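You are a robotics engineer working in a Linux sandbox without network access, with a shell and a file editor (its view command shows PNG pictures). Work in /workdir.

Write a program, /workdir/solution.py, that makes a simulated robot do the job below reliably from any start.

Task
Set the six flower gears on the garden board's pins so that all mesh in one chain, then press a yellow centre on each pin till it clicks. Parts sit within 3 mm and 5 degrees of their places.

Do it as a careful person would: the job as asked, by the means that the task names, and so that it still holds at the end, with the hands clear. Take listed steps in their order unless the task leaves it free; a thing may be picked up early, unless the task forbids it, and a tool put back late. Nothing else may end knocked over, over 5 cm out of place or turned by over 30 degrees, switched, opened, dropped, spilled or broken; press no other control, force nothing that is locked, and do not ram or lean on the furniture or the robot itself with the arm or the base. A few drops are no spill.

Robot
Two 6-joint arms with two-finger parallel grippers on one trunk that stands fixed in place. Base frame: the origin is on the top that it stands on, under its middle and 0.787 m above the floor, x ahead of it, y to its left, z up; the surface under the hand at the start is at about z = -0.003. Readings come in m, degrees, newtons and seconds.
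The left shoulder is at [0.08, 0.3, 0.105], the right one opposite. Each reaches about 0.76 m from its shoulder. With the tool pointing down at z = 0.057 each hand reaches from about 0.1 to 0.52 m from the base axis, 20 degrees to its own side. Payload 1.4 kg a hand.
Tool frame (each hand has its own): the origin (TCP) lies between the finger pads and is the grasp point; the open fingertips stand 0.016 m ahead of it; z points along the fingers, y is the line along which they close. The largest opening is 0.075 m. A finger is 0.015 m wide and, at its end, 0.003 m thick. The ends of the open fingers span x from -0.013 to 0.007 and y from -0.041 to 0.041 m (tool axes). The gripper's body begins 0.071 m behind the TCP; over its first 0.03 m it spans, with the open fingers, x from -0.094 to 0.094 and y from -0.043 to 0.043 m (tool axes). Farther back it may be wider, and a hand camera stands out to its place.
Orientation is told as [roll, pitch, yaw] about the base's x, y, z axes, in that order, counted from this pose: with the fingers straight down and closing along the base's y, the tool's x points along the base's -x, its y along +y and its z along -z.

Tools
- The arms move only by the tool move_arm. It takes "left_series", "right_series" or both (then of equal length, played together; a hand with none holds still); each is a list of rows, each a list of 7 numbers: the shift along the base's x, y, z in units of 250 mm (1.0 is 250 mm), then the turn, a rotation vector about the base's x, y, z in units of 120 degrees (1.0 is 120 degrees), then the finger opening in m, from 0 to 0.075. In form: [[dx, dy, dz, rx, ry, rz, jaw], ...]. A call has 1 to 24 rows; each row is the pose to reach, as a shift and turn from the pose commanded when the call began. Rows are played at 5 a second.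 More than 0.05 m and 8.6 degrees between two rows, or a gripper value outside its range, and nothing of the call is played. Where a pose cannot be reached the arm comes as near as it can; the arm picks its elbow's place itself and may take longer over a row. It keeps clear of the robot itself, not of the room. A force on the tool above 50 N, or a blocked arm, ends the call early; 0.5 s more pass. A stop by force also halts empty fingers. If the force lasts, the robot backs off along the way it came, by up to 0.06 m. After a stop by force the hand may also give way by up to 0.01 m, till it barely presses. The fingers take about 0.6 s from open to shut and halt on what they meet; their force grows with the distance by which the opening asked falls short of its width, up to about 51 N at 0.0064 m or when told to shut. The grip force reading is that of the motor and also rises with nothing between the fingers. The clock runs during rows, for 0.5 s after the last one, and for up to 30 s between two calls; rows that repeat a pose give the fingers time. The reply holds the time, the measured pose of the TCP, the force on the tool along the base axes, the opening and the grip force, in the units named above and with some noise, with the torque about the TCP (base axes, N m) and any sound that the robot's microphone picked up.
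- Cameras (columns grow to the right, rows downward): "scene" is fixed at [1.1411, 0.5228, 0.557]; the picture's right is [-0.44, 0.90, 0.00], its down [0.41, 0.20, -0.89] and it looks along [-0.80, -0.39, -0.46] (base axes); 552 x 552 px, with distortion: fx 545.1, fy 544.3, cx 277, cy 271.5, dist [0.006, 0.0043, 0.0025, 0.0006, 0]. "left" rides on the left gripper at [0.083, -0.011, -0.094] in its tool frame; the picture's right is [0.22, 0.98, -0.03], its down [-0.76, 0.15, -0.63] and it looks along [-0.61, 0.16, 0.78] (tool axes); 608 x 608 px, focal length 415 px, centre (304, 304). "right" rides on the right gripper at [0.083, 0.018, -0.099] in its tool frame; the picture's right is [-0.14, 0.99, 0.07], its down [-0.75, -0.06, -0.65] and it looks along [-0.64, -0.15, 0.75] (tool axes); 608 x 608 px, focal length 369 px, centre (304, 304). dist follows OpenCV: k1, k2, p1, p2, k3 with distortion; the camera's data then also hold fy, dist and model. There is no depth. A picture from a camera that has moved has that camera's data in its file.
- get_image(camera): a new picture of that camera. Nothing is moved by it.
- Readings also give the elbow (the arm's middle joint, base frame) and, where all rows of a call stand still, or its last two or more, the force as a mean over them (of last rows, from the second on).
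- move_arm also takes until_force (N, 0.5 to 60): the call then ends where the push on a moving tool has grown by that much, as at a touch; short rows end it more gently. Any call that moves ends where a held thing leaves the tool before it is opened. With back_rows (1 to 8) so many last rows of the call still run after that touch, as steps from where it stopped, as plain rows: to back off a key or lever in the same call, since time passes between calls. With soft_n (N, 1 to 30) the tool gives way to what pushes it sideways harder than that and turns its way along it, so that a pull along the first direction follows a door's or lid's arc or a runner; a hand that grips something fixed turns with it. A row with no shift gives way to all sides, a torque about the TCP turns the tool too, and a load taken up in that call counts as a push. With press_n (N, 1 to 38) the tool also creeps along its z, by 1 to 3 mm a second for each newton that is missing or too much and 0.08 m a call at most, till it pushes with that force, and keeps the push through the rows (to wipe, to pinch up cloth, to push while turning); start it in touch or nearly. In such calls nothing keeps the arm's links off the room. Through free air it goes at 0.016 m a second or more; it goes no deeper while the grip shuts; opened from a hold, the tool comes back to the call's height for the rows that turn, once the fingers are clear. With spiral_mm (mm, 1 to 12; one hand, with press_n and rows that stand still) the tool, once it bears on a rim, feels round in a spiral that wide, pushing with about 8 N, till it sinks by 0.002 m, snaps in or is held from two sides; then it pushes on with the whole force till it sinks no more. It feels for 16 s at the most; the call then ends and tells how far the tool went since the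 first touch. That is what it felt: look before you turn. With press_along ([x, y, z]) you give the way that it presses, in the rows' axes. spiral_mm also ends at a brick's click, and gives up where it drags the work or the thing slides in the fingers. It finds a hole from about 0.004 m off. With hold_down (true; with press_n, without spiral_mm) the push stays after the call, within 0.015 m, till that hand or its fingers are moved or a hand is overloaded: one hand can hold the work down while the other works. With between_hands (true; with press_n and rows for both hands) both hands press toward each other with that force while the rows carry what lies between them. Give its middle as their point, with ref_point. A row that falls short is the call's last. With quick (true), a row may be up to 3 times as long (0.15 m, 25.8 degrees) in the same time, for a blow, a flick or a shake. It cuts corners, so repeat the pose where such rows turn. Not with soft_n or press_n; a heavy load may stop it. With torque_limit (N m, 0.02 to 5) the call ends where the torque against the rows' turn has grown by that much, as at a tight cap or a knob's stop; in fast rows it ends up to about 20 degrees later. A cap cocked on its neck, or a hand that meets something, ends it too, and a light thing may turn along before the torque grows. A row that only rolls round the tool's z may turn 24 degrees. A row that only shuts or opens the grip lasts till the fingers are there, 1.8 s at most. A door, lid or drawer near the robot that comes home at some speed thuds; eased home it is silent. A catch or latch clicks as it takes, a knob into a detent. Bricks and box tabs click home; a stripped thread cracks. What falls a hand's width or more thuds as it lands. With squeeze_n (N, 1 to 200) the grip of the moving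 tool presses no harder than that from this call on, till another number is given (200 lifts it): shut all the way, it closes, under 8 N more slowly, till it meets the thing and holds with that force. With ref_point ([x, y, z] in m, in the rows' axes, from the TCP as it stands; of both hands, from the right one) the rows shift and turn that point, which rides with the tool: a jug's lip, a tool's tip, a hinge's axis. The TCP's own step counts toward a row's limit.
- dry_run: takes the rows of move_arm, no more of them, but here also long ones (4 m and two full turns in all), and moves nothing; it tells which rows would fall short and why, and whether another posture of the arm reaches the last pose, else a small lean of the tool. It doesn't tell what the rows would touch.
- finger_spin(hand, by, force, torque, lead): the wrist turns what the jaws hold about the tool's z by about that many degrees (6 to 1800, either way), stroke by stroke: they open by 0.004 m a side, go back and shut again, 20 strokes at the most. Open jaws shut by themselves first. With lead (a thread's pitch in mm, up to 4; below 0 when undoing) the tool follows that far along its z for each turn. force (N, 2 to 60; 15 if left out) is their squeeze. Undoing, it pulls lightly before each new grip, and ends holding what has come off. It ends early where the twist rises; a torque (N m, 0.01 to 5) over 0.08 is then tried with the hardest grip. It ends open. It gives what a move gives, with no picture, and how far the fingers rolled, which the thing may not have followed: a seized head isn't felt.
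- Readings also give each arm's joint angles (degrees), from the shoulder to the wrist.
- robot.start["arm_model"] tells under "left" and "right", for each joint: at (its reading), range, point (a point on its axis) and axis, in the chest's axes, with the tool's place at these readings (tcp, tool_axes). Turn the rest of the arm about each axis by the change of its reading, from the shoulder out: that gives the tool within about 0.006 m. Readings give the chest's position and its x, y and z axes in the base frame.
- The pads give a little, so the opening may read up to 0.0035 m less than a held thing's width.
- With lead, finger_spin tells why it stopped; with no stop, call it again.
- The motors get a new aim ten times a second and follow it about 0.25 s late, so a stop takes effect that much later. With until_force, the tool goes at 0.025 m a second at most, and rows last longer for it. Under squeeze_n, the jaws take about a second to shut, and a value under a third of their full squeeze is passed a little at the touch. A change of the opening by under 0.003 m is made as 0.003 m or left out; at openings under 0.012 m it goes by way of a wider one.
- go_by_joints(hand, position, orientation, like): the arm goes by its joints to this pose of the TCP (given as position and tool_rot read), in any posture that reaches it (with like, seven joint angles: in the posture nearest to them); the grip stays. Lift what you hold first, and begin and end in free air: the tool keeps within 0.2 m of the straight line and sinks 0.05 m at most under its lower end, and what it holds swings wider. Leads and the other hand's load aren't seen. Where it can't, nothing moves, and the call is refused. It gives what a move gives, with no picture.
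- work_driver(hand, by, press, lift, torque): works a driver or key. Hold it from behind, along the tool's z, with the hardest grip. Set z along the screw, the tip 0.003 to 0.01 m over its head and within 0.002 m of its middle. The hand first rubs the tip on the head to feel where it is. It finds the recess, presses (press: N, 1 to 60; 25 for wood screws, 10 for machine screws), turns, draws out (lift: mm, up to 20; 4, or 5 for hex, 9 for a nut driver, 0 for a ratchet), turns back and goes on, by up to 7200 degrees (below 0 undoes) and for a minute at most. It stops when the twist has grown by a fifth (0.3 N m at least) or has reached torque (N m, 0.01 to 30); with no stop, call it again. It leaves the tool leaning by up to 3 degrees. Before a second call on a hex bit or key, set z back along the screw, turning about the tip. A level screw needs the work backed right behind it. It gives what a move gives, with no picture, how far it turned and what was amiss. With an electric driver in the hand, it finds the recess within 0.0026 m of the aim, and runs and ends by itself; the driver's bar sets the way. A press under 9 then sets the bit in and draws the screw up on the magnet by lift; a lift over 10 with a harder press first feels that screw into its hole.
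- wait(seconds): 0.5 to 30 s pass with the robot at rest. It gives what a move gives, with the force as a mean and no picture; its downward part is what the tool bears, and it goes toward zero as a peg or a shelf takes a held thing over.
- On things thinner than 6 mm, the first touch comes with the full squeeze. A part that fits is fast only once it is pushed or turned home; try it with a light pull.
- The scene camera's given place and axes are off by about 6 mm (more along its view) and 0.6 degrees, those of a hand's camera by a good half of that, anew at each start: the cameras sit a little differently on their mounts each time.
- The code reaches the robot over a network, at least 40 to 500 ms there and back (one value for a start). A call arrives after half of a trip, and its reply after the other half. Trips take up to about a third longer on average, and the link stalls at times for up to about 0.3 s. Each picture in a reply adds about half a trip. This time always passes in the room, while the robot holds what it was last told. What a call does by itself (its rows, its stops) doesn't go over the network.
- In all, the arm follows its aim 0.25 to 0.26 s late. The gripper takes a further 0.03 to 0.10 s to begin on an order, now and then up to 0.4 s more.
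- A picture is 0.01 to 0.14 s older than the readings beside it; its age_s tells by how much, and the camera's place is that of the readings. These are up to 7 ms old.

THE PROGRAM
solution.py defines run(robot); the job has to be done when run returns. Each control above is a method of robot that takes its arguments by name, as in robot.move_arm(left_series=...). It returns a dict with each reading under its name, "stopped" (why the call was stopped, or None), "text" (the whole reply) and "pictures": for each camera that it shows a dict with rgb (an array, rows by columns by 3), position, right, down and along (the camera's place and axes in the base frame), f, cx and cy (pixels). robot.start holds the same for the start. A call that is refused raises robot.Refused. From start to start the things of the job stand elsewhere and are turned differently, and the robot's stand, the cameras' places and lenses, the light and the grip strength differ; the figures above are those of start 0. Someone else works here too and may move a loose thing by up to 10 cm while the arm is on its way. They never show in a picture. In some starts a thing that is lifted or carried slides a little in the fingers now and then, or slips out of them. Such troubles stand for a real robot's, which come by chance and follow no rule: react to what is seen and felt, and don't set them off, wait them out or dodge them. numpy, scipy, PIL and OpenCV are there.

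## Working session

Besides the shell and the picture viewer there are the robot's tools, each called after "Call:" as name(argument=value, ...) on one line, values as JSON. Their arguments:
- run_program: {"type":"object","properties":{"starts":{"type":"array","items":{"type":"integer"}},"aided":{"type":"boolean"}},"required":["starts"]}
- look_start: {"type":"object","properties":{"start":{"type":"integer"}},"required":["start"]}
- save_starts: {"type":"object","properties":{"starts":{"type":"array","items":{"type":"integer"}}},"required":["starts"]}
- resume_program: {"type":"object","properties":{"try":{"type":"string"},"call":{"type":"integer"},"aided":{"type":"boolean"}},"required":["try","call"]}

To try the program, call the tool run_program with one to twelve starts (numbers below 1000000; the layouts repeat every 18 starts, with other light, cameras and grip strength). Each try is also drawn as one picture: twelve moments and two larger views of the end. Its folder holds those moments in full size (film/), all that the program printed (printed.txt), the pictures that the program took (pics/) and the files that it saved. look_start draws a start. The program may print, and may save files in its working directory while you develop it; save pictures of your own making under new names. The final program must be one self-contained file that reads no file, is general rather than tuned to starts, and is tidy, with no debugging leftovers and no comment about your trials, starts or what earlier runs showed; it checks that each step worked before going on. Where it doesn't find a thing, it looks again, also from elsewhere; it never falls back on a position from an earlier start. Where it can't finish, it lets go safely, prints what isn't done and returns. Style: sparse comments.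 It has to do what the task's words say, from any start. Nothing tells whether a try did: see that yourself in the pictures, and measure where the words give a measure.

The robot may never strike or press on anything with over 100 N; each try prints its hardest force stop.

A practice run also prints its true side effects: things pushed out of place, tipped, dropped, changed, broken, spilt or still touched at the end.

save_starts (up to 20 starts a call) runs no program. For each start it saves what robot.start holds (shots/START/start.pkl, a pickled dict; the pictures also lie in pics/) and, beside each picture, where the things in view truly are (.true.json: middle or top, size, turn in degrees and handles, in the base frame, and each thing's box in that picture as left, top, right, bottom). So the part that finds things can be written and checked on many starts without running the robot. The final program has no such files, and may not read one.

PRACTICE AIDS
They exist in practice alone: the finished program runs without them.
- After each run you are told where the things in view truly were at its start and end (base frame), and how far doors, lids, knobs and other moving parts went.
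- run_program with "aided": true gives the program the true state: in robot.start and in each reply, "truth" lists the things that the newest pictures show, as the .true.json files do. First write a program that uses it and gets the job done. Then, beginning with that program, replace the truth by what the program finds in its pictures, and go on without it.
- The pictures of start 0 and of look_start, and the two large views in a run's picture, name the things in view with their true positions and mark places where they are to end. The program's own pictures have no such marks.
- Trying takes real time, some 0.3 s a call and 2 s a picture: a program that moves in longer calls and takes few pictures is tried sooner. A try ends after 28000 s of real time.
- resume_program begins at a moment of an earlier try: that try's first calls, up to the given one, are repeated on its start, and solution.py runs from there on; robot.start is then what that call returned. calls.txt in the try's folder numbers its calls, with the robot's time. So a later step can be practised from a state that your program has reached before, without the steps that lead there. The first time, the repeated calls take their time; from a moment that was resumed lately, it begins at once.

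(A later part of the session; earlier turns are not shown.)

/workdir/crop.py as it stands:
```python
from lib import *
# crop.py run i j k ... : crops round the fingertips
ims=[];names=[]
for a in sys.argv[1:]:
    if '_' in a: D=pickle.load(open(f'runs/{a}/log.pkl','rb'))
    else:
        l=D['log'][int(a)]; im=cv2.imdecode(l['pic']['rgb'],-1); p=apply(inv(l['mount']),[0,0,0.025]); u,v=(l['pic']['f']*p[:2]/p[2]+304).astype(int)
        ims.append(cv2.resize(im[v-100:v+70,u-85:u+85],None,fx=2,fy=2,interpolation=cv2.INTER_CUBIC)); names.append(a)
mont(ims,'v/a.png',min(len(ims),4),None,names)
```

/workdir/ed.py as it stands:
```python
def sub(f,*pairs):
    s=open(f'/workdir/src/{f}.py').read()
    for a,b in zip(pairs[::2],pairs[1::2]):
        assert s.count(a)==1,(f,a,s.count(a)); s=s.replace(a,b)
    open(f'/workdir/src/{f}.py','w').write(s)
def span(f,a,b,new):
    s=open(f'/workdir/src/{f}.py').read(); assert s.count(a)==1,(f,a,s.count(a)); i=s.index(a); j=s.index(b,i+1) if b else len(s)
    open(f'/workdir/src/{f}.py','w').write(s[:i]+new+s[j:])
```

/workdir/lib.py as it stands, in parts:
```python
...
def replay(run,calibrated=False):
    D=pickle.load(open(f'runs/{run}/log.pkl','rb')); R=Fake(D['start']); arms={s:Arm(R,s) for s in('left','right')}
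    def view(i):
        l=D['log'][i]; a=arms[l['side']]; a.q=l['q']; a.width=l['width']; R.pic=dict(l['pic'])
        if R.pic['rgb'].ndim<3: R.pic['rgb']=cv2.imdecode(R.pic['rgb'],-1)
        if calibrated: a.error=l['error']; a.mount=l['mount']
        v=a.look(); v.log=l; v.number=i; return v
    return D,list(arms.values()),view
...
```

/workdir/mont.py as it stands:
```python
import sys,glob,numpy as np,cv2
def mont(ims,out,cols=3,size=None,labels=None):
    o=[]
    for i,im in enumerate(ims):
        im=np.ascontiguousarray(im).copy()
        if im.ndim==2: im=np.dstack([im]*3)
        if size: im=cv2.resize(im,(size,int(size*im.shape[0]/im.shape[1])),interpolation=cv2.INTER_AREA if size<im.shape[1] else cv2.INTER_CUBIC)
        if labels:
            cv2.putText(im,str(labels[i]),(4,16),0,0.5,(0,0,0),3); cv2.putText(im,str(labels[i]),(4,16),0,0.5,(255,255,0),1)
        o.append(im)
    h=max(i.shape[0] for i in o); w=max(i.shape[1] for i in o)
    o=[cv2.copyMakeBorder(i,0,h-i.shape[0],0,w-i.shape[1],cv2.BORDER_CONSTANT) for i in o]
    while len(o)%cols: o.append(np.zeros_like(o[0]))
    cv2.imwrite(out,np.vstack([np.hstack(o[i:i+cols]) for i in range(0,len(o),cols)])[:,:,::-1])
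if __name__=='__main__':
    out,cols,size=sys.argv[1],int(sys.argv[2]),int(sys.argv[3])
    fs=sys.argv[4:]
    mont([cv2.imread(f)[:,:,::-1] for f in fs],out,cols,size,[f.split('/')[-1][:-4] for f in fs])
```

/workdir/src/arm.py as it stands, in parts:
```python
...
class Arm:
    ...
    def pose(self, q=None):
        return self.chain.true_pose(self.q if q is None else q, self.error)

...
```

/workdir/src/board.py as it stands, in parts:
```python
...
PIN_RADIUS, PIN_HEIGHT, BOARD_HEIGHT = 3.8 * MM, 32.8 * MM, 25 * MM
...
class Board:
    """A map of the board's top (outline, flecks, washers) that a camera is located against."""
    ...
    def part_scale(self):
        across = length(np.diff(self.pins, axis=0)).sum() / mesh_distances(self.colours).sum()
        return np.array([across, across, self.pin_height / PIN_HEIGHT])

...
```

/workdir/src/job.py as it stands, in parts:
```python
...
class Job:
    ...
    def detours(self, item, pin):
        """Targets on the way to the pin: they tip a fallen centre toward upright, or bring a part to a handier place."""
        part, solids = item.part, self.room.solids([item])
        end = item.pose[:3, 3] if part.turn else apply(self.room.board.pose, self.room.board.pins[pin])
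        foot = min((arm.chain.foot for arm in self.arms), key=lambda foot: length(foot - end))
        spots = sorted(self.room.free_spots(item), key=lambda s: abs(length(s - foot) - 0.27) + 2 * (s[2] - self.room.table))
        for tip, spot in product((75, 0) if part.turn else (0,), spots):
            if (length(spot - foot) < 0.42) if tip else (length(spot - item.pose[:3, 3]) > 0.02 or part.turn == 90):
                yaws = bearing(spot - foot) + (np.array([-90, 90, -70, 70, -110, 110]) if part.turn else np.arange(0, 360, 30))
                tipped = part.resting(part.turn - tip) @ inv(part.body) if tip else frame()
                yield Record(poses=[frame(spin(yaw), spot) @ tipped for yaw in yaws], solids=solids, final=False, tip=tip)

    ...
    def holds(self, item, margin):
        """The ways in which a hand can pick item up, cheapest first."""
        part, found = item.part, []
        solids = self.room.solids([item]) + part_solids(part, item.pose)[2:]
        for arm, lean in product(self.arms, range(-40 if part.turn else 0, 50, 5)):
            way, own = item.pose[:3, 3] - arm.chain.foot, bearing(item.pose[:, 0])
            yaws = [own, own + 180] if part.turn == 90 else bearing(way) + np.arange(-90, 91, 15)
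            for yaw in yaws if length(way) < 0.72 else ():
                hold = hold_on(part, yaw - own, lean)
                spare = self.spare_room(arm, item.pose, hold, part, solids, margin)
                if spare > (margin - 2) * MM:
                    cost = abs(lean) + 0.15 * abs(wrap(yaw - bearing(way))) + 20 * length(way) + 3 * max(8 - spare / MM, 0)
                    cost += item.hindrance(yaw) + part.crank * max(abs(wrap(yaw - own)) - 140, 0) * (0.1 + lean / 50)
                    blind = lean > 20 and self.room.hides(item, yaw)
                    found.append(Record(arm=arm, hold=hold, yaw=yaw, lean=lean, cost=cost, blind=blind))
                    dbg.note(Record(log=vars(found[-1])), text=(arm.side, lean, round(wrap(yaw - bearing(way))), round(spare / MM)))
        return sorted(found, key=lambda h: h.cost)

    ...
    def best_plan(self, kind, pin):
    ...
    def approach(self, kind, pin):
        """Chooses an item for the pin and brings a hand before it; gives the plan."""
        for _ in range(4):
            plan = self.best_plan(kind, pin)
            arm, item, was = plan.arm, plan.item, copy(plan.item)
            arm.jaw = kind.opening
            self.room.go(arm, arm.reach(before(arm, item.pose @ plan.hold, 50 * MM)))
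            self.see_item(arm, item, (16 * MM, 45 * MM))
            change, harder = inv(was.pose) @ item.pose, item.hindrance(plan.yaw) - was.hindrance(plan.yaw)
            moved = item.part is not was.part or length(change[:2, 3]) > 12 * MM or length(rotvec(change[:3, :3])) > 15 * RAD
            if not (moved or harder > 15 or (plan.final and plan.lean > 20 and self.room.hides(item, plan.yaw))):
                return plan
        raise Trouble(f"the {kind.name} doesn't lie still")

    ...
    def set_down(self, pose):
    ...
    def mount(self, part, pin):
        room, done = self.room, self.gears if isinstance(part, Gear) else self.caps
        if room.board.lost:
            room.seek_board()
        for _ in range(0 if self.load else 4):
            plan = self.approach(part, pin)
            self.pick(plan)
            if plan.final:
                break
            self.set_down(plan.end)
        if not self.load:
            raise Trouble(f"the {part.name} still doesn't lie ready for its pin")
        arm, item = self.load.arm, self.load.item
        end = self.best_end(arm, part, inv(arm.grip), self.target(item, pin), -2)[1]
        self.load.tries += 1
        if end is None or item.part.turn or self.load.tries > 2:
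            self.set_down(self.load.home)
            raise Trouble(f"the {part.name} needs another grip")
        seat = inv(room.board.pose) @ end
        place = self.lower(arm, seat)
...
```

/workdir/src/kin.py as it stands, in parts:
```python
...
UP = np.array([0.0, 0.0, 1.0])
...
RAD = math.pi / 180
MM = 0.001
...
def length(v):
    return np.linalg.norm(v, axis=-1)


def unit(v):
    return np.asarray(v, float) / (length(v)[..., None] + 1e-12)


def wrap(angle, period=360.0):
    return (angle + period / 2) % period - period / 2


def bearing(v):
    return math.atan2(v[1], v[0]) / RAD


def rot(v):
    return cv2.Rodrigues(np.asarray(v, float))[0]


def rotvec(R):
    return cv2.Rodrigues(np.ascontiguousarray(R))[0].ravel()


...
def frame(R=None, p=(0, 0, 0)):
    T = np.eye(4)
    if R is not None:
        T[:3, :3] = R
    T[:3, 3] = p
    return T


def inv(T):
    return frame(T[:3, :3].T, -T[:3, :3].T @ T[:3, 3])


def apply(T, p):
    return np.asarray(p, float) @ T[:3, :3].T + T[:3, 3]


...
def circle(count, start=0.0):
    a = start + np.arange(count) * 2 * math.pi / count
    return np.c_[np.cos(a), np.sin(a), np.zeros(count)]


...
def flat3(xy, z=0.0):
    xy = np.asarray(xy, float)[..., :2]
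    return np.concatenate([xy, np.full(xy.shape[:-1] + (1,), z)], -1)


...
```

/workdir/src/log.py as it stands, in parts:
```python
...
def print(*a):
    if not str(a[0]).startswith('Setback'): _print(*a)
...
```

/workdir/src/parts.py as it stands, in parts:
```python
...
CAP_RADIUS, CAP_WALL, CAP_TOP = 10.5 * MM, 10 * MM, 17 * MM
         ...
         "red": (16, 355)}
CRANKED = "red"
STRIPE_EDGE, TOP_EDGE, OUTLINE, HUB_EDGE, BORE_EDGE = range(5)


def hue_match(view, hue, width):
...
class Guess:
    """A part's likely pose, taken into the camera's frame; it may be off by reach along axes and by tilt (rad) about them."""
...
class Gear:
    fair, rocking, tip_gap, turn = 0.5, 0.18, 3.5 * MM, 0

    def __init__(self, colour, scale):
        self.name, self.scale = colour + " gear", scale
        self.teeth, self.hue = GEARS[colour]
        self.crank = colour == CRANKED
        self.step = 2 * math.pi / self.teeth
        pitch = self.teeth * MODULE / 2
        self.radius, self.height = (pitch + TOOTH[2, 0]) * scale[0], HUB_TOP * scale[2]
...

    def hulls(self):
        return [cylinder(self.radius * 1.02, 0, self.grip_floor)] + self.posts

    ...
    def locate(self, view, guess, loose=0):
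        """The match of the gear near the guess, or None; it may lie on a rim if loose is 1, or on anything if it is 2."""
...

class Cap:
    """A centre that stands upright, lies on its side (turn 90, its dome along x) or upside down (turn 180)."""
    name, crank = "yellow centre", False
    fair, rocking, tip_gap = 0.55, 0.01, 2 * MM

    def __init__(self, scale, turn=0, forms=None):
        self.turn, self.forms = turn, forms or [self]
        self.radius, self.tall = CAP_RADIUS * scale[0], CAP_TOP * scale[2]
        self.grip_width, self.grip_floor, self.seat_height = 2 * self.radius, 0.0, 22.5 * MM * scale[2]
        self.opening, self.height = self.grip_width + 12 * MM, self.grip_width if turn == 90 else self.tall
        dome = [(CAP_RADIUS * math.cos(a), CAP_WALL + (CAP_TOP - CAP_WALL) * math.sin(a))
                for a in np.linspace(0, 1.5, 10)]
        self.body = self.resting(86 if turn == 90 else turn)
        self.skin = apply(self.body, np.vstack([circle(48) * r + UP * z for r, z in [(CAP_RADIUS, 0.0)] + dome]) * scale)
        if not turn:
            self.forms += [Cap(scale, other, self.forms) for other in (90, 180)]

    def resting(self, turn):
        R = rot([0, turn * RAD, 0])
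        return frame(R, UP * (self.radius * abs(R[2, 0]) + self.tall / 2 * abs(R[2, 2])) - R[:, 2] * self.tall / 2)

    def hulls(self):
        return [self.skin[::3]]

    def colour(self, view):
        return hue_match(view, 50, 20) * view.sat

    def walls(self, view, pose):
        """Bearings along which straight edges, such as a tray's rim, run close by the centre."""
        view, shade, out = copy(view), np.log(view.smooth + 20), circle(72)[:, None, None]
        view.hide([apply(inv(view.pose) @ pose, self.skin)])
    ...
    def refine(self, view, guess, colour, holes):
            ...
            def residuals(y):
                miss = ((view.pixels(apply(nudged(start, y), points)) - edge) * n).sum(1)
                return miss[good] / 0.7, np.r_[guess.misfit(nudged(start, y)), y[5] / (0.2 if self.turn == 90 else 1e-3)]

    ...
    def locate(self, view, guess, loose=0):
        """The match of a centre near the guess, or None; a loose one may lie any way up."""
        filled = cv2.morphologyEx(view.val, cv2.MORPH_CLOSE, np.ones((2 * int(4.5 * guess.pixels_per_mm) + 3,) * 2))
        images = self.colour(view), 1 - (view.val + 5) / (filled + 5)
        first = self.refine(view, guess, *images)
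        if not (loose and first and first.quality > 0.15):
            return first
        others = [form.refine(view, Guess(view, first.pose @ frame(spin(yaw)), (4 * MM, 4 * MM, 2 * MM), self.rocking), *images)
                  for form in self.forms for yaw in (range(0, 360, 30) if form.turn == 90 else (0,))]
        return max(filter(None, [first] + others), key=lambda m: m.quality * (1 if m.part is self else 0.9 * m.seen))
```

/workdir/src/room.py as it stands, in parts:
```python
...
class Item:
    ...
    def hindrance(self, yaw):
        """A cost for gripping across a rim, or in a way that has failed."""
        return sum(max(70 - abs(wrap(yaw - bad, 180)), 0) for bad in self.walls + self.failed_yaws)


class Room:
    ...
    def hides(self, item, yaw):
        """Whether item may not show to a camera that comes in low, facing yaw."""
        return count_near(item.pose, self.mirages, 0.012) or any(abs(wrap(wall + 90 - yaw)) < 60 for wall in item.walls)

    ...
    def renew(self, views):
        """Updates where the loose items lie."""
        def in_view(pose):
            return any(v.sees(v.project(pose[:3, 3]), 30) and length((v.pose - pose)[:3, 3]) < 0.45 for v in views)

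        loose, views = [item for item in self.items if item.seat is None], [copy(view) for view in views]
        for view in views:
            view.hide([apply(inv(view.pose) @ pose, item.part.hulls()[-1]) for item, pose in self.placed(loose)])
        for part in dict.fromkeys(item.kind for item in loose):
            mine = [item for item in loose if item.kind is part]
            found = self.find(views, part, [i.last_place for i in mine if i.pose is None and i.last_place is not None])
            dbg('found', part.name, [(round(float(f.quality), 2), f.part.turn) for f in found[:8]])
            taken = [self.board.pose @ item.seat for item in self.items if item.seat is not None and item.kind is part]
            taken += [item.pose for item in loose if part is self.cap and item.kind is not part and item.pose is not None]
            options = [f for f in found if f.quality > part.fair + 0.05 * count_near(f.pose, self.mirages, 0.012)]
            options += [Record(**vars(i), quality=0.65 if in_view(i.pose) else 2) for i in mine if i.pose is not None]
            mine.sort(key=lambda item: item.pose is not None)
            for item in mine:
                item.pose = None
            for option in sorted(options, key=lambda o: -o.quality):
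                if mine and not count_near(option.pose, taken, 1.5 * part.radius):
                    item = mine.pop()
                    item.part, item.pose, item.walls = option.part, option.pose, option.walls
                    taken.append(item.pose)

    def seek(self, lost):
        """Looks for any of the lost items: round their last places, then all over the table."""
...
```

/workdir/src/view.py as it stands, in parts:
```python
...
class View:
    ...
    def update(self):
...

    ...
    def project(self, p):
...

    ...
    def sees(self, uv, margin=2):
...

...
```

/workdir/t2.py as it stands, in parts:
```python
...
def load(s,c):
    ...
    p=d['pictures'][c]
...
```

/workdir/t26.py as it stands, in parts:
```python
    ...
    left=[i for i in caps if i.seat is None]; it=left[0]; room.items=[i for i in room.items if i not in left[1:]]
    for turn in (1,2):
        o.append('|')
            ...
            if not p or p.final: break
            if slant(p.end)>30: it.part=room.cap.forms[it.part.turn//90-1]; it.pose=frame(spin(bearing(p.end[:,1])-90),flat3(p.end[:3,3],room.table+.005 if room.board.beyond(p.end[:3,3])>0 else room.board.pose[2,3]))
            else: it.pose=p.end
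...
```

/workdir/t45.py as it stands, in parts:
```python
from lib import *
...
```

```bash
cd /workdir && cat t51.py; python - <<'E'
from ed import *
span('parts','class Cap:','    def hulls(self):\n        return [self.skin', '''class Cap:
    """A centre in one of the ways it can rest: turn is its tilt from upright, the dome going toward x."""
    name, crank = "yellow centre", False
    fair, rocking, tip_gap = 0.55, 0.01, 2 * MM

    def __init__(self, scale, turn=0, forms=None):
        self.turn, self.lying, self.forms = turn, 0 < turn < 180, forms or [self]
        self.radius, self.tall = CAP_RADIUS * scale[0], CAP_TOP * scale[2]
        self.grip_width, self.grip_floor, self.seat_height = 2 * self.radius, 0.0, 22.5 * MM * scale[2]
        dome = [(CAP_RADIUS * math.cos(a), CAP_WALL + (CAP_TOP - CAP_WALL) * math.sin(a))
                for a in np.linspace(0, 1.5, 10)]
        self.shape = np.vstack([circle(48) * r + UP * z for r, z in [(CAP_RADIUS, 0.0)] + dome]) * scale
        self.body = self.resting(turn)
        self.skin = apply(self.body, self.shape)
        self.opening, self.height = self.grip_width + 12 * MM, self.skin[:, 2].max()
        if not turn:
            self.forms += [Cap(scale, other, self.forms) for other in RIGHTING if other]

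    def resting(self, turn):
        R = rot([0, turn * RAD, 0])
        return frame(R, flat3(-R[:, 2] * self.tall / 2, -(self.shape @ R[2]).min()))

''')
sub('parts','CRANKED = "red"\n','CRANKED = "red"\n# The tilts at which a centre comes to rest, and by how much one grip may tip it back.\nRIGHTING = {0: (), 86: (71,), 126: (40,), 180: (88, 78)}\n',
 'fair, rocking, tip_gap, turn = 0.5, 0.18, 3.5 * MM, 0','fair, rocking, tip_gap, turn, lying = 0.5, 0.18, 3.5 * MM, 0, False',
 'y[5] / (0.2 if self.turn == 90 else 1e-3)','y[5] / (0.2 if self.lying else 1e-3)',
 'if form.turn == 90 else (0,)','if form.lying else (0,)')
sub('job','product((75, 0) if part.turn else (0,), spots)','product(RIGHTING[part.turn] + (0,), spots)',
 '> 0.02 or part.turn == 90)','> 0.02 or part.lying)',
 '[own, own + 180] if part.turn == 90 else','[own, own + 180] if part.lying else',
 '''        for _ in range(4):
            plan = self.best_plan(kind, pin)''','''        for look in range(5):
            plan = self.best_plan(kind, pin)''',
 '''            change, harder = inv(was.pose) @ item.pose, item.hindrance(plan.yaw) - was.hindrance(plan.yaw)
            moved = item.part is not was.part or length(change[:2, 3]) > 12 * MM or length(rotvec(change[:3, :3])) > 15 * RAD
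            if not (moved or harder > 15 or (plan.final and plan.lean > 20 and self.room.hides(item, plan.yaw))):
                return plan
''','''            change = inv(was.pose) @ item.pose
            if item.part is was.part and length(change[:2, 3]) < 12 * MM and length(rotvec(change[:3, :3])) < 15 * RAD:
                item.walls += [old for old in was.walls if look and all(abs(wrap(old - new)) > 45 for new in item.walls)]
                blind = plan.final and plan.lean > 20 and self.room.hides(item, plan.yaw)
                if not blind and item.hindrance(plan.yaw) < was.hindrance(plan.yaw) + 15:
                    return plan
''',
 '''            self.set_down(plan.end)
''','''            self.set_down(plan.end)
            room.seek([plan.item])
''')
sub('room','''            mine.sort(key=lambda item: item.pose is not None)
            for item in mine:
                item.pose = None
''','''            for item in mine:
                item.pose, item.last_place = None, item.last_place if item.pose is None else item.pose[:3, 3]
''','''                    item = mine.pop()
''','''                    item = min(mine, key=lambda i: 9 if i.last_place is None else length(i.last_place - option.pose[:3, 3]))
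                    mine.remove(item)
''')
E
grep -n "turn" src/job.py src/room.py | grep -v return | cut -c1-170; for r in 025_start117 025_start119; do python t45.py $r | tail -14; done
```

```text
from lib import *
# per view of a loose centre: raw features of each form
src=open('src/parts.py').read()
a=src.index("        if bore_shows > 0.3:"); b=src.index("        return Record(part=self, pose=view.pose @ nudged(start, x), quality=filled")
src=src[:a]+'''        inside = np.vstack([uv + share * (uv.mean(0) - uv) for share in (0.5, 0.7, 0.9)])
        c=view.pixels(apply(body, circle(6) * 2 * MM)); ring=view.pixels(apply(body, circle(12) * 7.5 * MM))
        FE.append((self.turn,filled*close[use].mean(),use.mean(),bore_shows,sample(holes,c).mean(),(sample(holes, inside) * view.sees(inside)).max(),1-(sample(view.val,c).mean()+5)/(np.sort(sample(view.val,ring))[2]+5),size))
'''+src[b:]
exec(src); FE=[]; S=[]
for r in sys.argv[2:]:
    r=os.path.basename(r)
    D,arms,view=replay(r,True); b=Board(frame(),1); vars(b).update(D['board']); sc=b.part_scale(); cap=Cap(sc)
    pins=apply(b.pose,b.pins); n=[i for i,l in enumerate(D['log']) if 'see_item' in l['tag']][0]
    tb=[t for t in D['start']['truth'] if t['name']=='garden board'][0]; off=np.r_[b.pose[:2,3]-tb['centre'][:2],b.pose[2,3]-BOARD_HEIGHT*sc[2]-tb['foot_top_z'][0]]
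    for i,l in enumerate(D['log']):
        if i<n or l['held']: continue
        v=None
        for t in l['truth'] or []:
            if t['name']!='flower centre': continue
            p=np.r_[t['centre'][:2],t['centre'][2]-(0.0105 if 45<t['tilt']<135 else 0.0085)]+off
            if length(pins[:,:2]-p[:2]).min()<0.008: continue
            v=v or view(i); d=length(v.pose[:3,3]-p); aim='see_item' in l['tag'] and length(apply(l['mount']@inv(v.pose),p)[:2])<0.025
            if d<0.5 and v.sees(v.project(p),25) and (aim or np.random.rand()<(0.5 if t['tilt']>20 else 0.04)):
                FE.clear(); cap.locate(v,Guess(v,frame(None,p),(.012,.012,.004),.01),True)
                S.append(dict(r=r,i=i,p=p,tilt=t['tilt'],d=d,aim=aim,first='approach' in l['tag'],F=np.array(FE),uv=v.project(p+UP*.008)))
pickle.dump(S,open(sys.argv[1],'wb')); print(len(S))
src/job.py:59:        end = item.pose[:3, 3] if part.turn else apply(self.room.board.pose, self.room.board.pins[pin])
src/job.py:62:        for tip, spot in product(RIGHTING[part.turn] + (0,), spots):
src/job.py:64:                yaws = bearing(spot - foot) + (np.array([-90, 90, -70, 70, -110, 110]) if part.turn else np.arange(0, 360, 30))
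src/job.py:65:                tipped = part.resting(part.turn - tip) @ inv(part.body) if tip else frame()
src/job.py:83:        facings = [frame(spin(side - bearing(hold[:, 1]))) for side in (90, -90)] if part.turn == 180 else [frame()]
src/job.py:97:        for arm, lean in product(self.arms, range(-40 if part.turn else 0, 50, 5)):
src/job.py:122:                dbg('plan', item.part.name, item.part.turn, best.text, round(lowest), margin, '' if target.final else ('DETOUR', target.tip, best.end[:3, 3
src/job.py:129:            if not (direct and item.part.turn):
src/job.py:165:            spread = reach, reach, 5 * MM if loose or not part.turn else 0.1 * MM
src/job.py:167:            dbg('see', view.number, match and (match.part.turn, round(match.quality, 2), ((match.pose - item.pose)[:3, 3] / MM).round(1).tolist(), round((m
src/job.py:320:            for turn in dict.fromkeys((twist, -twist, 0)):
src/job.py:321:                arm.glide(raised(goal @ arm.grip @ frame(rot(UP * turn * part.step)) @ inv(arm.grip), -(5 + 8 * twist) * MM), 4 * MM)
src/job.py:390:        if end is None or item.part.turn or self.load.tries > 2:
src/room.py:193:        for shift, turn in ((0.03, 5), (0.01, 2)):
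src/room.py:194:            waiting = [view for view in waiting if not self.add_sight(view, shift, turn)]
src/room.py:198:    def add_sight(self, view, shift, turn):
src/room.py:201:        sight = board.recognise(view, board.pose, shift, turn)
src/room.py:292:            dbg('found', part.name, [(round(float(f.quality), 2), f.part.turn) for f in found[:8]])
src/room.py:330:                for guess in [board.pose] + [pose @ frame(spin(turn)) for turn in (0, 180, 90, -90)]:
    see 179 90 0.38 [-13.4 1.8 11.3] 6.0 0.3 [] TRUE [0.287, -0.173, 0.013] 125
517 1036 TROUBLE the cap isnt where it was
524 1057 found cap [0.69 90 0.3 0]
524 1057 plan cap 90 right 30 65 6 65 2 DETOUR 75 [0.284 -0.179 0.01]
    see 182 90 0.66 [2.7 -1.8 5.6] 7.2 0.5 [] TRUE [0.287, -0.173, 0.013] 125
527 1066 plan cap 90 right -25 -49 12 52 2 DETOUR 75 [0.299 -0.194 0.01]
    see 183 90 0.4 [-2.5 0.6 5.6] 12.8 0.7 [] TRUE [0.287, -0.173, 0.013] 125
    see 183 90 0.4 [-2.5 0.6 5.7] 12.8 0.7 [] TRUE [0.287, -0.173, 0.013] 125
529 1072 TROUBLE the cap isnt where it was
535 1086 found cap [0.6 0]
541 1103 found cap [0.6 0]
568 1149 found cap [0.6 0 0.44 90 0.42 90 0.
595 1196 found cap [0.6 0 0.44 90 0.42 90 0.
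595 1196 TROUBLE the cap is nowhere to be seen
901 2033 found cap [0.49 90 0.42 0 0.37 90]
927 2081 found cap [0.56 0 0.43 0 0.42 90 0.
954 2137 found cap [0.56 0 0.43 90 0.36 90 0
954 2137 TROUBLE the cap is nowhere to be seen
959 2156 found cap [0.3 0]
965 2177 found cap [0.49 90 0.42 0 0.36 0]
991 2225 found cap [0.63 0 0.41 90 0.41 90 0
1018 2280 found cap [0.63 0 0.41 90 0.41 90 
1018 2280 TROUBLE the cap is nowhere to be seen
1023 2301 found cap [0.32 0 0.3 90]
1029 2322 found cap [0.49 90 0.42 90 0.41 0 
1055 2370 found cap [0.6 0 0.44 90 0.42 90 0
1082 2425 found cap [0.6 0 0.46 0 0.39 90 0.
1082 2425 TROUBLE the cap is nowhere to be seen
```

```bash
cd /workdir && cat > t55.py <<'E'
from lib import *
# confusion of forms on logged views of loose centres
S=[]; np.random.seed(0)
for r in sys.argv[2:]:
    r=os.path.basename(r)
    D,arms,view=replay(r,True); b=Board(frame(),1); vars(b).update(D['board']); sc=b.part_scale(); cap=Cap(sc)
    pins=apply(b.pose,b.pins); n=[i for i,l in enumerate(D['log']) if 'see_item' in l['tag']][0]
    tb=[t for t in D['start']['truth'] if t['name']=='garden board'][0]; off=np.r_[b.pose[:2,3]-tb['centre'][:2],b.pose[2,3]-BOARD_HEIGHT*sc[2]-tb['foot_top_z'][0]]
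    for i,l in enumerate(D['log']):
        if i<n or l['held']: continue
        v=None
        for t in l['truth'] or []:
            if t['name']!='flower centre': continue
            p=np.r_[t['centre'][:2],t['centre'][2]-(0.0105 if 45<t['tilt']<110 else 0.0085)]+off
            if length(pins[:,:2]-p[:2]).min()<0.008: continue
            v=v or view(i); d=length(v.pose[:3,3]-p); aim='see_item' in l['tag'] and length(apply(l['mount']@inv(v.pose),p)[:2])<0.025
            if d<0.5 and v.sees(v.project(p),25) and (aim or np.random.rand()<(0.5 if t['tilt']>20 else 0.04)):
                m=cap.locate(v,Guess(v,frame(None,p),(.012,.012,.004),.01),True)
                S.append(dict(r=r,i=i,p=p,tilt=t['tilt'],d=d,aim=aim,turn=m and m.part.turn,q=m.quality if m else 0,pose=m and m.pose))
pickle.dump(S,open(sys.argv[1],'wb')); print(len(S))
E
cat > t56.py <<'E'
from lib import *
S=sum([pickle.load(open(f'v/g{k}.pkl','rb')) for k in (1,2)],[]); T=np.array([0,86,126,180])
for near in (1,0):
  for true in T:
    Z=[s for s in S if (s['d']<0.24)==near and T[np.abs(T-s['tilt']).argmin()]==true]; C={}
    for s in Z: k=s['turn'] if s['q']>.55 else None; C[k]=C.get(k,0)+1
    print(near,true,len(Z),C,np.percentile([s['q'] for s in Z],[5,50]) if Z else '')
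print(np.unique([s['tilt'] for s in S],return_counts=True))
for s in S:
    if 110<s['tilt']<150 and s['d']<.3: print(s['r'],s['i'],s['tilt'],s['turn'],round(s['q'],2),s['q'] and ((s['pose'][:3,3]-s['p'])/MM,round(bearing(s['pose'][:,0]))))
E
(python t55.py v/g1.pkl runs/025_start{114,117,118,16} runs/023_start10[0-3] & python t55.py v/g2.pkl runs/025_start{119,120,121} runs/023_start10[4-7]; wait); python t56.py
```

```text
225
248
1 0 277 {0: 276, None: 1} [0.68 0.88]
1 86 41 {86: 33, 0: 7, None: 1} [0.63 0.76]
1 126 44 {126: 23, 86: 2, None: 8, 0: 11} [0.46 0.74]
1 180 26 {180: 25, None: 1} [0.69 0.78]
0 0 6 {0: 6} [0.87 0.91]
0 86 17 {86: 15, 0: 2} [0.6 0.8]
0 126 56 {126: 52, 86: 3, 0: 1} [0.81 0.92]
0 180 6 {180: 5, None: 1} [0.53 0.86]
(array([  0,   1,  79,  82,  83,  86, 125, 127, 180]), array([281,   2,  18,  17,  14,   9,  47,  53,  32]))
025_start117 130 125 126 1.01 (array([-1.61,  0.09, -1.88]), -90)
025_start117 132 125 126 0.75 (array([ 0.18,  2.94, -4.31]), -97)
025_start117 137 125 86 0.67 (array([-2.69,  7.99, -4.69]), -164)
025_start117 138 125 126 0.54 (array([13.21,  3.72, -9.76]), -87)
025_start117 139 125 126 0.74 (array([ 1.42, -0.76, -4.26]), -83)
025_start117 140 125 126 0.99 (array([-2.64, -0.44,  1.09]), -90)
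025_start117 141 125 126 0.92 (array([-2.75, -0.68,  0.69]), -90)
025_start117 143 125 0 0.77 (array([-2.43,  4.07,  2.83]), 0)
025_start117 144 125 126 0.63 (array([ 11.61,   3.98, -10.49]), -75)
025_start117 145 125 126 0.98 (array([-2.44,  2.26, -1.11]), -89)
025_start117 146 125 0 0.73 (array([-3.04,  5.17,  2.76]), 0)
025_start117 147 125 126 0.6 (array([ 11.3 ,   3.08, -10.18]), -76)
025_start117 148 125 126 0.89 (array([ 0.12, -0.48, -3.7 ]), -84)
025_start117 149 125 86 0.46 (array([14.5 , -3.05, -9.25]), -124)
025_start117 150 125 126 0.9 (array([-3.33,  0.17,  0.46]), -90)
025_start117 152 125 0 0.75 (array([-2.65,  4.9 ,  2.47]), 0)
025_start117 153 125 126 0.51 (array([ 4.  ,  2.3 , -4.77]), -85)
025_start117 154 125 126 0.53 (array([ 2.38,  6.73, -6.01]), -89)
025_start117 155 125 86 0.5 (array([ 11.5 ,   1.93, -10.26]), -139)
025_start117 156 125 126 0.91 (array([-2.44, -0.67, -0.13]), -90)
025_start117 158 125 0 0.76 (array([-2.85,  4.05,  3.08]), 0)
025_start117 159 125 126 0.95 (array([-3.41,  1.61,  2.37]), -89)
025_start117 160 125 0 0.7 (array([-2.81,  7.66,  0.89]), 0)
025_start117 161 125 126 0.59 (array([ 13.17,   3.65, -11.06]), -74)
025_start117 162 125 126 0.99 (array([-2.34,  0.37, -1.07]), -90)
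025_start117 163 125 86 0.7 (array([-2.56,  6.84, -4.5 ]), -164)
025_start117 164 125 126 0.57 (array([ 11.87,   3.08, -10.22]), -76)
025_start117 165 125 126 0.96 (array([-4.09,  1.81, -0.7 ]), -89)
025_start117 166 125 126 0.93 (array([-3.06,  0.69,  0.51]), -90)
025_start117 168 125 0 0.78 (array([-3.  ,  4.18,  2.92]), 0)
025_start117 169 125 126 0.57 (array([ 7.2 ,  3.42, -7.82]), -79)
025_start117 170 125 126 0.96 (array([-1.59,  3.02, -0.44]), -88)
025_start117 172 125 126 0.96 (array([-2.5 ,  1.49,  2.14]), -90)
025_start117 173 125 0 0.74 (array([-2.75,  4.45,  2.92]), 0)
025_start117 174 125 126 0.95 (array([-3.36,  1.61,  2.4 ]), -90)
025_start117 175 125 0 0.68 (array([-3.12,  7.26,  1.35]), 0)
025_start117 176 125 126 0.95 (array([-3.34,  1.86,  2.07]), -89)
025_start117 177 125 0 0.71 (array([-2.92,  6.97,  1.28]), 0)
025_start117 178 125 86 0.41 (array([-0.12, -0.09, -1.88]), -84)
025_start117 179 125 126 0.95 (array([-1.9 ,  2.59, -0.97]), -88)
025_start117 182 125 0 0.81 (array([-2.69,  3.77,  2.98]), 0)
025_start117 183 125 126 0.94 (array([-3.47,  1.46,  2.55]), -89)
025_start117 185 125 126 0.88 (array([-2.21,  0.83, -0.54]), -87)
025_start117 187 125 126 0.98 (array([-3.52,  0.03, -3.08]), -84)
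025_start119 120 127 126 0.84 (array([-1.31,  0.81, -1.73]), -132)
025_start119 121 127 126 0.88 (array([-0.23,  0.5 , -1.55]), -133)
025_start119 175 127 126 0.9 (array([ 0.39, -2.15, -2.43]), -131)
025_start119 176 127 126 0.43 (array([ 2.61, -2.99, -0.94]), -132)
025_start119 177 127 126 0.94 (array([-1.99, -2.06,  0.31]), -131)
025_start119 180 127 126 0.87 (array([-0.57, -0.7 , -0.27]), -131)
025_start119 181 127 126 0.92 (array([-15.88, -14.17, -19.02]), -148)
025_start119 206 127 126 0.83 (array([-3.11,  1.97, -2.36]), -130)
025_start119 207 127 126 0.98 (array([ 0.11, -1.29, -4.84]), -131)
025_start119 211 127 126 0.92 (array([ 0.09, -2.15, -4.58]), -132)
025_start119 239 127 126 0.92 (array([ 0.3 , -3.03, -4.6 ]), -123)
025_start119 276 127 126 0.94 (array([ 0.69, -2.58, -5.09]), -129)
025_start119 277 127 0 0.62 (array([4.07, 5.06, 2.06]), 0)
025_start119 278 127 0 0.49 (array([2.74, 3.42, 3.63]), 0)
025_start119 279 127 126 0.74 (array([-3.99,  4.29, -6.69]), -132)
025_start119 281 127 126 0.87 (array([ 0.08, -0.08, -1.69]), -131)
025_start119 307 127 126 0.84 (array([-4.6 ,  4.25, -4.96]), -133)
025_start119 308 127 126 0.77 (array([ 0.9 ,  1.  , -2.34]), -128)
025_start119 312 127 126 0.92 (array([-0.33, -2.36, -3.91]), -134)
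```

```bash
cd /workdir && cat > t57.py <<'E'
from lib import *
S=sum([pickle.load(open(f'v/g{k}.pkl','rb')) for k in (1,2)],[]); T=np.array([0,86,126,180]); last=None
for s in S:
    true=T[np.abs(T-s['tilt']).argmin()]
    if s['turn']!=true and s['q']>.55 and s['d']<.3:
        G=[g for g in S if g['r']==s['r'] and g['turn']==true and length(g['p']-s['p'])<.002]
        if not G: print(s['r'],s['i'],s['tilt'],'none'); continue
        g=max(G,key=lambda g:g['q'])
        if last!=s['r']: D,arms,view=replay(s['r'],True); b=Board(frame(),1); vars(b).update(D['board']); cap=Cap(b.part_scale()); last=s['r']
        v=view(s['i']); f=[f for f in cap.forms if f.turn==true][0]
        m0=f.locate(v,Guess(v,g['pose'],(.016,.016,.005),.01),False); m=f.locate(v,Guess(v,g['pose'],(.016,.016,.005),.01),True)
        print(s['r'],s['i'],s['tilt'],s['aim'],'was',s['turn'],round(s['q'],2),'own',round(m0.quality,2),'->',m.part.turn,round(m.quality,2))
E
python t57.py; python crop.py 025_start117 143 146 145 182
```

```text
025_start117 137 125 True was 86 0.67 own 0.89 -> 126 0.89
025_start117 143 125 True was 0 0.77 own 0.93 -> 126 0.95
025_start117 146 125 True was 0 0.73 own 0.93 -> 126 0.94
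025_start117 152 125 True was 0 0.75 own 0.92 -> 126 0.93
025_start117 158 125 True was 0 0.76 own 0.92 -> 126 0.93
025_start117 160 125 True was 0 0.7 own 0.92 -> 126 0.93
025_start117 163 125 True was 86 0.7 own 0.89 -> 126 0.9
025_start117 168 125 True was 0 0.78 own 0.93 -> 126 0.94
025_start117 173 125 True was 0 0.74 own 0.92 -> 126 0.93
025_start117 175 125 True was 0 0.68 own 0.92 -> 126 0.93
025_start117 177 125 True was 0 0.71 own 0.91 -> 126 0.92
025_start117 182 125 True was 0 0.81 own 0.92 -> 126 0.92
025_start119 277 127 True was 0 0.62 own 0.86 -> 126 0.88
025_start120 130 79 True was 0 0.64 own 0.74 -> 86 0.74
025_start120 132 79 True was 0 0.64 own 0.71 -> 86 0.73
025_start120 134 79 True was 0 0.64 own 0.71 -> 86 0.75
025_start120 140 79 True was 0 0.63 own 0.72 -> 86 0.75
025_start120 142 79 True was 0 0.66 own 0.68 -> 86 0.71
025_start120 144 79 True was 0 0.63 own 0.68 -> 86 0.71
025_start120 146 79 True was 0 0.57 own 0.59 -> 86 0.59
```

View /workdir/v/a.png

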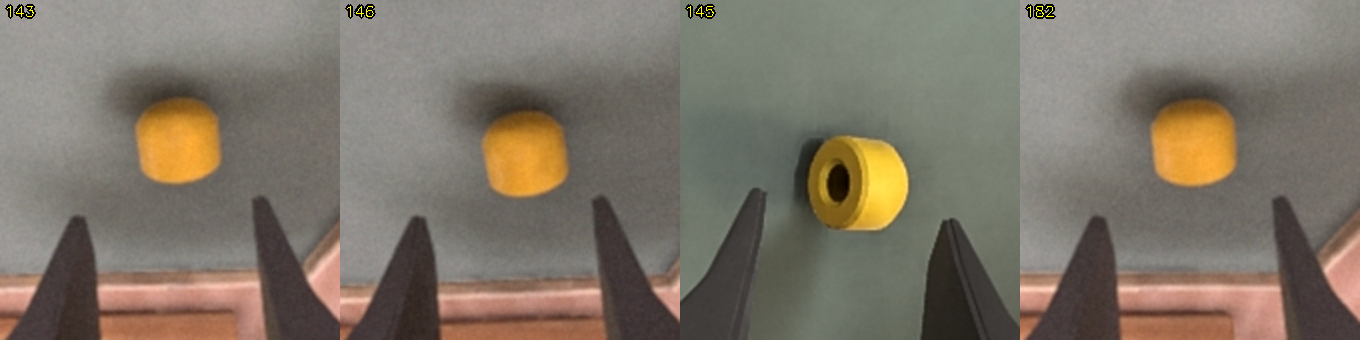

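```bash
cd /workdir && python - <<'E'
from ed import *
sub('parts','(4 * MM, 4 * MM, 2 * MM), self.rocking), *images)','(4 * MM, 4 * MM, 4 * MM), self.rocking), *images)')
E
sed -i '/^for s in S:$/,$d' t56.py
(python t55.py v/g1.pkl runs/025_start{114,117,118,16} runs/023_start10[0-3] & python t55.py v/g2.pkl runs/025_start{119,120,121} runs/023_start10[4-7]; wait); python t56.py
```

```text
225
248
1 0 277 {0: 275, None: 2} [0.68 0.88]
1 86 41 {86: 33, 0: 7, None: 1} [0.63 0.76]
1 126 44 {126: 23, 86: 2, 0: 11, None: 8} [0.49 0.73]
1 180 26 {180: 25, None: 1} [0.69 0.77]
0 0 6 {0: 6} [0.87 0.91]
0 86 17 {86: 15, 0: 2} [0.6  0.83]
0 126 56 {126: 52, 86: 3, 0: 1} [0.83 0.93]
0 180 6 {180: 5, None: 1} [0.55 0.87]
(array([  0,   1,  79,  82,  83,  86, 125, 127, 180]), array([281,   2,  18,  17,  14,   9,  47,  53,  32]))
```

```bash
cd /workdir && python - <<'E'
from ed import *
sub('parts','(4 * MM, 4 * MM, 4 * MM), self.rocking), *images)','(4 * MM, 4 * MM, 2 * MM), self.rocking), *images)')
E
cat > t58.py <<'E'
from lib import *
S=sum([pickle.load(open(f'v/g{k}.pkl','rb')) for k in (1,2)],[])
r='025_start117'; D,arms,view=replay(r,True); b=Board(frame(),1); vars(b).update(D['board']); cap=Cap(b.part_scale())
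_r=Cap.refine
def refine(self,view,guess,*a):
    m=_r(self,view,guess,*a); print(self.turn,round(bearing((view.pose@guess.pose)[:,0])),m and (round(m.quality,2),round(bearing(m.pose[:,0])),(m.pose[:3,3]/MM).round(0), round(unit((inv(view.pose)@m.pose@self.body)[:3,3])@(inv(view.pose)@m.pose@self.body)[:3,2],2))) if self.turn!=86 else 0; return m
Cap.refine=refine
for s in S:
    if s['r']==r and s['i'] in (146,):
        v=view(s['i']); print(s['p']); cap.locate(v,Guess(v,frame(None,s['p']),(.012,.012,.004),.01),True)
        g=max([g for g in S if g['r']==r and g['turn']==126 and length(g['p']-s['p'])<.002],key=lambda g:g['q']); cap.forms[2].locate(v,Guess(v,g['pose'],(.016,.016,.005),.01),False)
E
python t58.py
```

```text
[ 0.29 -0.17  0.  ]
0 0 (np.float64(0.72), 0, array([ 286., -168.,    6.]), np.float64(-0.51))
0 0 (np.float64(0.73), 0, array([ 286., -168.,    6.]), np.float64(-0.51))
126 0 (np.float64(0.25), 17, array([ 288., -170.,    3.]), np.float64(0.53))
126 30 (np.float64(0.23), 23, array([ 288., -169.,    3.]), np.float64(0.6))
126 60 (np.float64(0.33), 83, array([ 286., -171.,    3.]), np.float64(0.99))
126 90 (np.float64(0.32), 82, array([ 286., -171.,    3.]), np.float64(0.99))
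126 120 (np.float64(0.27), 144, array([ 284., -168.,    2.]), np.float64(0.62))
126 150 (np.float64(0.28), 151, array([ 284., -169.,    2.]), np.float64(0.54))
126 180 (np.float64(0.27), 158, array([ 284., -171.,    3.]), np.float64(0.45))
126 -150 (np.float64(0.35), -146, array([ 285., -176.,    7.]), np.float64(-0.21))
126 -120 (np.float64(0.44), -122, array([ 285., -162.,   -0.]), np.float64(-0.39))
126 -90 (np.float64(0.49), -90, array([ 286., -165.,    2.]), np.float64(-0.46))
126 -60 (np.float64(0.41), -60, array([ 287., -162.,    0.]), np.float64(-0.33))
126 -30 (np.float64(0.42), -52, array([ 287., -165.,    2.]), np.float64(-0.28))
180 0 (np.float64(0.49), 0, array([ 286., -170.,    3.]), np.float64(0.46))
126 -88 (np.float64(0.92), -90, array([ 286., -171.,    2.]), np.float64(-0.45))
```

```bash
cd /workdir && python - <<'E'
from ed import *
sub('parts','(4 * MM, 4 * MM, 2 * MM), self.rocking), *images)','(8 * MM, 8 * MM, 3 * MM), self.rocking), *images)')
E
(python t55.py v/g1.pkl runs/025_start{114,117,118,16} runs/023_start10[0-3] & python t55.py v/g2.pkl runs/025_start{119,120,121} runs/023_start10[4-7]; wait); python t56.py
sed -i 's/for turn in (1,2):/for turn in (1,2,3):/; s/it.part=room.cap.forms\[it.part.turn\/\/90-1\]/it.part=room.cap.forms[int(it.part.turn>90)]/' t26.py; (python t26.py 0 1 2 3 & python t26.py 4 5 6 7; wait)
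```

```text
225
248
1 0 277 {0: 275, None: 1, 126: 1} [0.68 0.88]
1 86 41 {86: 34, 0: 6, None: 1} [0.63 0.76]
1 126 44 {126: 44} [0.65 0.91]
1 180 26 {180: 25, None: 1} [0.69 0.77]
0 0 6 {0: 6} [0.87 0.91]
0 86 17 {86: 14, 0: 3} [0.6  0.84]
0 126 56 {126: 52, 86: 3, 0: 1} [0.83 0.93]
0 180 6 {180: 5, None: 1} [0.53 0.86]
(array([  0,   1,  79,  82,  83,  86, 125, 127, 180]), array([281,   2,  18,  17,  14,   9,  47,  53,  32]))
4 l0/0 r5/0 r0/-60 l0/0 l10/0 r0/75 | l0/0 l0/0 l0/0 r0/0 r0/0 | [ 0.44 -0.18] r0/-3D0(1s) r-25/-70D71(0s) r0/0 | [0.21 0.36] l0/-55D40(0s) l-20/-69D71(0s) l10/0 | [0.43 0.28] l45/0D88(5s) l30/73D71(0s) l10/0 16s
0 r35/-30 l20/0 l15/0 r25/0 r15/0 l10/-75 | r30/0 l20/0 l15/0 l15/0 r15/0 | [ 0.44 -0.18] r0/-3D0(1s) r-25/-70D71(0s) r20/0 | [0.21 0.36] l0/-55D40(0s) l-20/69D71(0s) l0/0 | [0.43 0.28] l-40/90D88(5s) l-25/105D71(0s) l0/0 24s
5 l5/0 l10/0 l0/-15 l0/-15 l0/-15 l0/0 | l0/15 l0/0 l0/-30 l0/0 l0/0 | [0.56 0.37] l15/-7D0(1s) l-15/70D71(0s) l0/0 | [ 0.53 -0.42] r0/97D40(0s) r30/71D71(0s) l5/0 | [ 0.41 -0.15] r-40/-90D88(5s) r30/-67D71(0s) l5/0 16s
1 r40/0 l20/0 l15/0 r35/0 r20/0 l0/-45 | l30/0 l20/0 r30/0 l10/0 r20/0 | [0.56 0.37] l15/-7D0(1s) l-25/-70D71(0s) l0/0 | [ 0.53 -0.42] r0/97D40(0s) r30/71D71(0s) r25/0 | [0.27 0.41] l-40/-60D88(5s) l-25/113D71(0s) l0/0 28s
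6 r0/0 l20/0 l25/0 r10/0 r20/0 l45/0 | l5/0 r0/0 l20/-30 r10/0 l30/0 | [ 0.21 -0.33] r-25/-109D71(0s) r30/0 | [0.45 0.17] l0/-23D40(0s) l30/72D71(0s) l45/-30 | [0.58 0.53] l45/0D88(1s) l30/-70D71(0s) l45/-30 23s
2 r5/30 l0/0 l0/0 r30/0 l0/-45 l0/60 | r5/0 l0/0 l0/0 l0/15 l0/0 | [ 0.31 -0.03] r0/-37D0(1s) r-25/70D71(0s) l25/0 | [0.45 0.17] l0/-23D40(0s) l30/71D71(0s) l0/0 | [0.58 0.53] l45/0D88(1s) l30/73D71(0s) l0/0 13s
7 r30/0 l10/30 l0/0 r20/0 r10/-15 l0/45 | r30/0 l10/45 l5/0 l0/45 r10/0 | [0.45 0.24] l30/-31D71(0s) l0/0 | [0.25 0.27] l0/18D40(0s) l30/71D71(0s) l0/0 | [0.54 0.48] l45/-60D88(1s) l30/-72D71(0s) l0/0 14s
3 l30/0 l20/0 l0/0 l40/0 l0/15 l0/-15 | l5/0 l0/0 l0/0 l15/0 l0/0 | [ 0.35 -0.31] r-25/-97D71(0s) l30/0 | [ 0.4  -0.14] r0/-30D40(0s) r30/71D71(0s) l30/0 | [0.54 0.48] l45/0D88(2s) l-25/-95D71(0s) l0/0 21s
```

```bash
cd /workdir && python - <<'E'
from ed import *
sub('parts','# The tilts at which a centre comes to rest, and by how much one grip may tip it back.\nRIGHTING = {0: (), 86: (71,), 126: (40,), 180: (88, 78)}\n','# The tilts at which a fallen centre comes to rest, and by how much one grip tips it back.\nRIGHTING = {86: 71, 126: 40, 180: 88}\n',
'for other in RIGHTING if other]','for other in RIGHTING]')
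sub('job','product(RIGHTING[part.turn] + (0,), spots)','product((RIGHTING[part.turn], 0) if part.turn else (0,), spots)')
E
python t57.py; python - <<'E'
import pickle
S=sum([pickle.load(open(f'/workdir/v/g{k}.pkl','rb')) for k in (1,2)],[])
for s in S:
    if s['tilt']<5 and (s['turn']!=0 or s['q']<.62): print(s['r'],s['i'],s['aim'],s['turn'],round(s['q'],2))
E
```

```text
025_start120 130 79 True was 0 0.64 own 0.73 -> 86 0.73
025_start120 132 79 True was 0 0.64 own 0.7 -> 86 0.73
025_start120 134 79 True was 0 0.64 own 0.72 -> 86 0.75
025_start120 140 79 True was 0 0.63 own 0.72 -> 86 0.74
025_start120 142 79 True was 0 0.66 own 0.68 -> 86 0.71
025_start120 144 79 True was 0 0.63 own 0.68 -> 86 0.7
023_start104 116 0 True was 126 0.7 own 0.58 -> 126 0.7
025_start114 91 True 0 0.56
025_start114 92 True 0 0.55
025_start16 116 True 0 0.53
023_start104 116 True 126 0.7
023_start104 119 True 0 0.6
023_start104 122 True 0 0.6
023_start104 171 True 0 0.59
```

```bash
cd /workdir && python crop.py 025_start114 91 92 025_start16 116 023_start104 116 119 171
```

```text
(no output)
```

View /workdir/v/a.png

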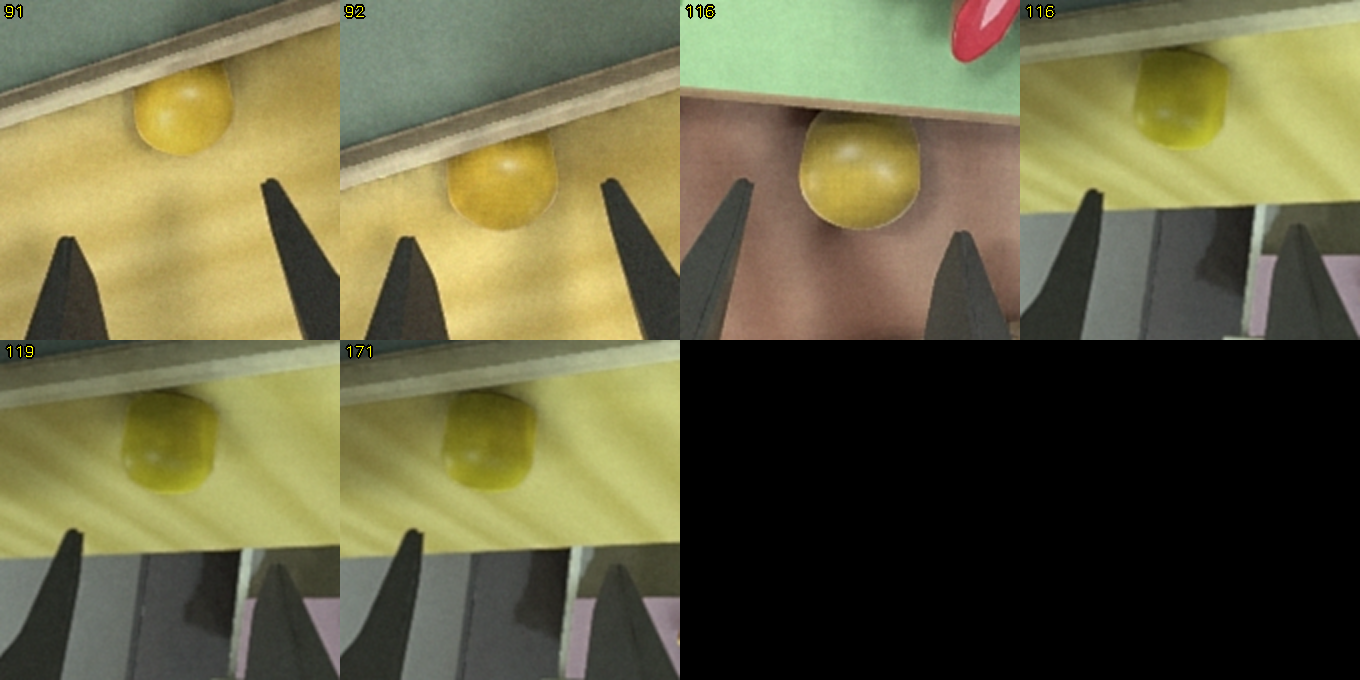

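```bash
cd /workdir && python - <<'E'
from ed import *
sub('parts','(1 if m.part is self else 0.9 * m.seen))','(1 if m.part is self else m.seen * min(m.quality + 0.1, 0.9)))')
E
(python t55.py v/g1.pkl runs/025_start{114,117,118,16} runs/023_start10[0-3] & python t55.py v/g2.pkl runs/025_start{119,120,121} runs/023_start10[4-7]; wait); python t56.py; grep -n "no free way" -B6 -A6 runs/025_start120/dbg.txt | cut -c1-150 | tr -d "(),'"
```

```text
225
248
1 0 277 {0: 276, None: 1} [0.67 0.88]
1 86 41 {86: 30, 0: 9, None: 2} [0.57 0.76]
1 126 44 {126: 43, None: 1} [0.65 0.91]
1 180 26 {180: 25, None: 1} [0.69 0.77]
0 0 6 {0: 6} [0.87 0.91]
0 86 17 {86: 13, 0: 3, None: 1} [0.57 0.84]
0 126 56 {126: 52, 86: 3, 0: 1} [0.83 0.93]
0 180 6 {180: 5, None: 1} [0.45 0.86]
(array([  0,   1,  79,  82,  83,  86, 125, 127, 180]), array([281,   2,  18,  17,  14,   9,  47,  53,  32]))
228-340 615 see 115 90 0.8 [-0.5 0.4 -3.6] -3.6 1.0 []
229-342 618 see 116 90 0.77 [2.0 0.7 -0.0] -3.6 1.4 []
230-343 620 down [0.7 -1.8 7.9]
231-344 621 down [-1.1 -2.6 2.9]
232-346 624 width 19.5 20.455 [-1.8 -1.8 1.7]
233-348 625 grip 117 0.69 [-1.0 0.5 -0.7] 0.51 0.0 19.5
234:348 625 TROUBLE no free way for the left arm
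235-354 637 TROUBLE the yellow centre needs another grip
236-355 639 plan yellow centre 90 right -25 100 5 72 2 DETOUR 75 [0.366 -0.269 0.004]
237-359 652 see 118 90 0.65 [-0.3 -0.5 2.5] 2.5 1.9 []
238-361 655 see 119 90 0.69 [0.1 -0.2 -0.0] 2.5 2.8 []
239-362 657 down [-0.7 2.3 2.0]
240-364 660 width 19.1 20.455 [-1.3 -2.0 -2.6]
```

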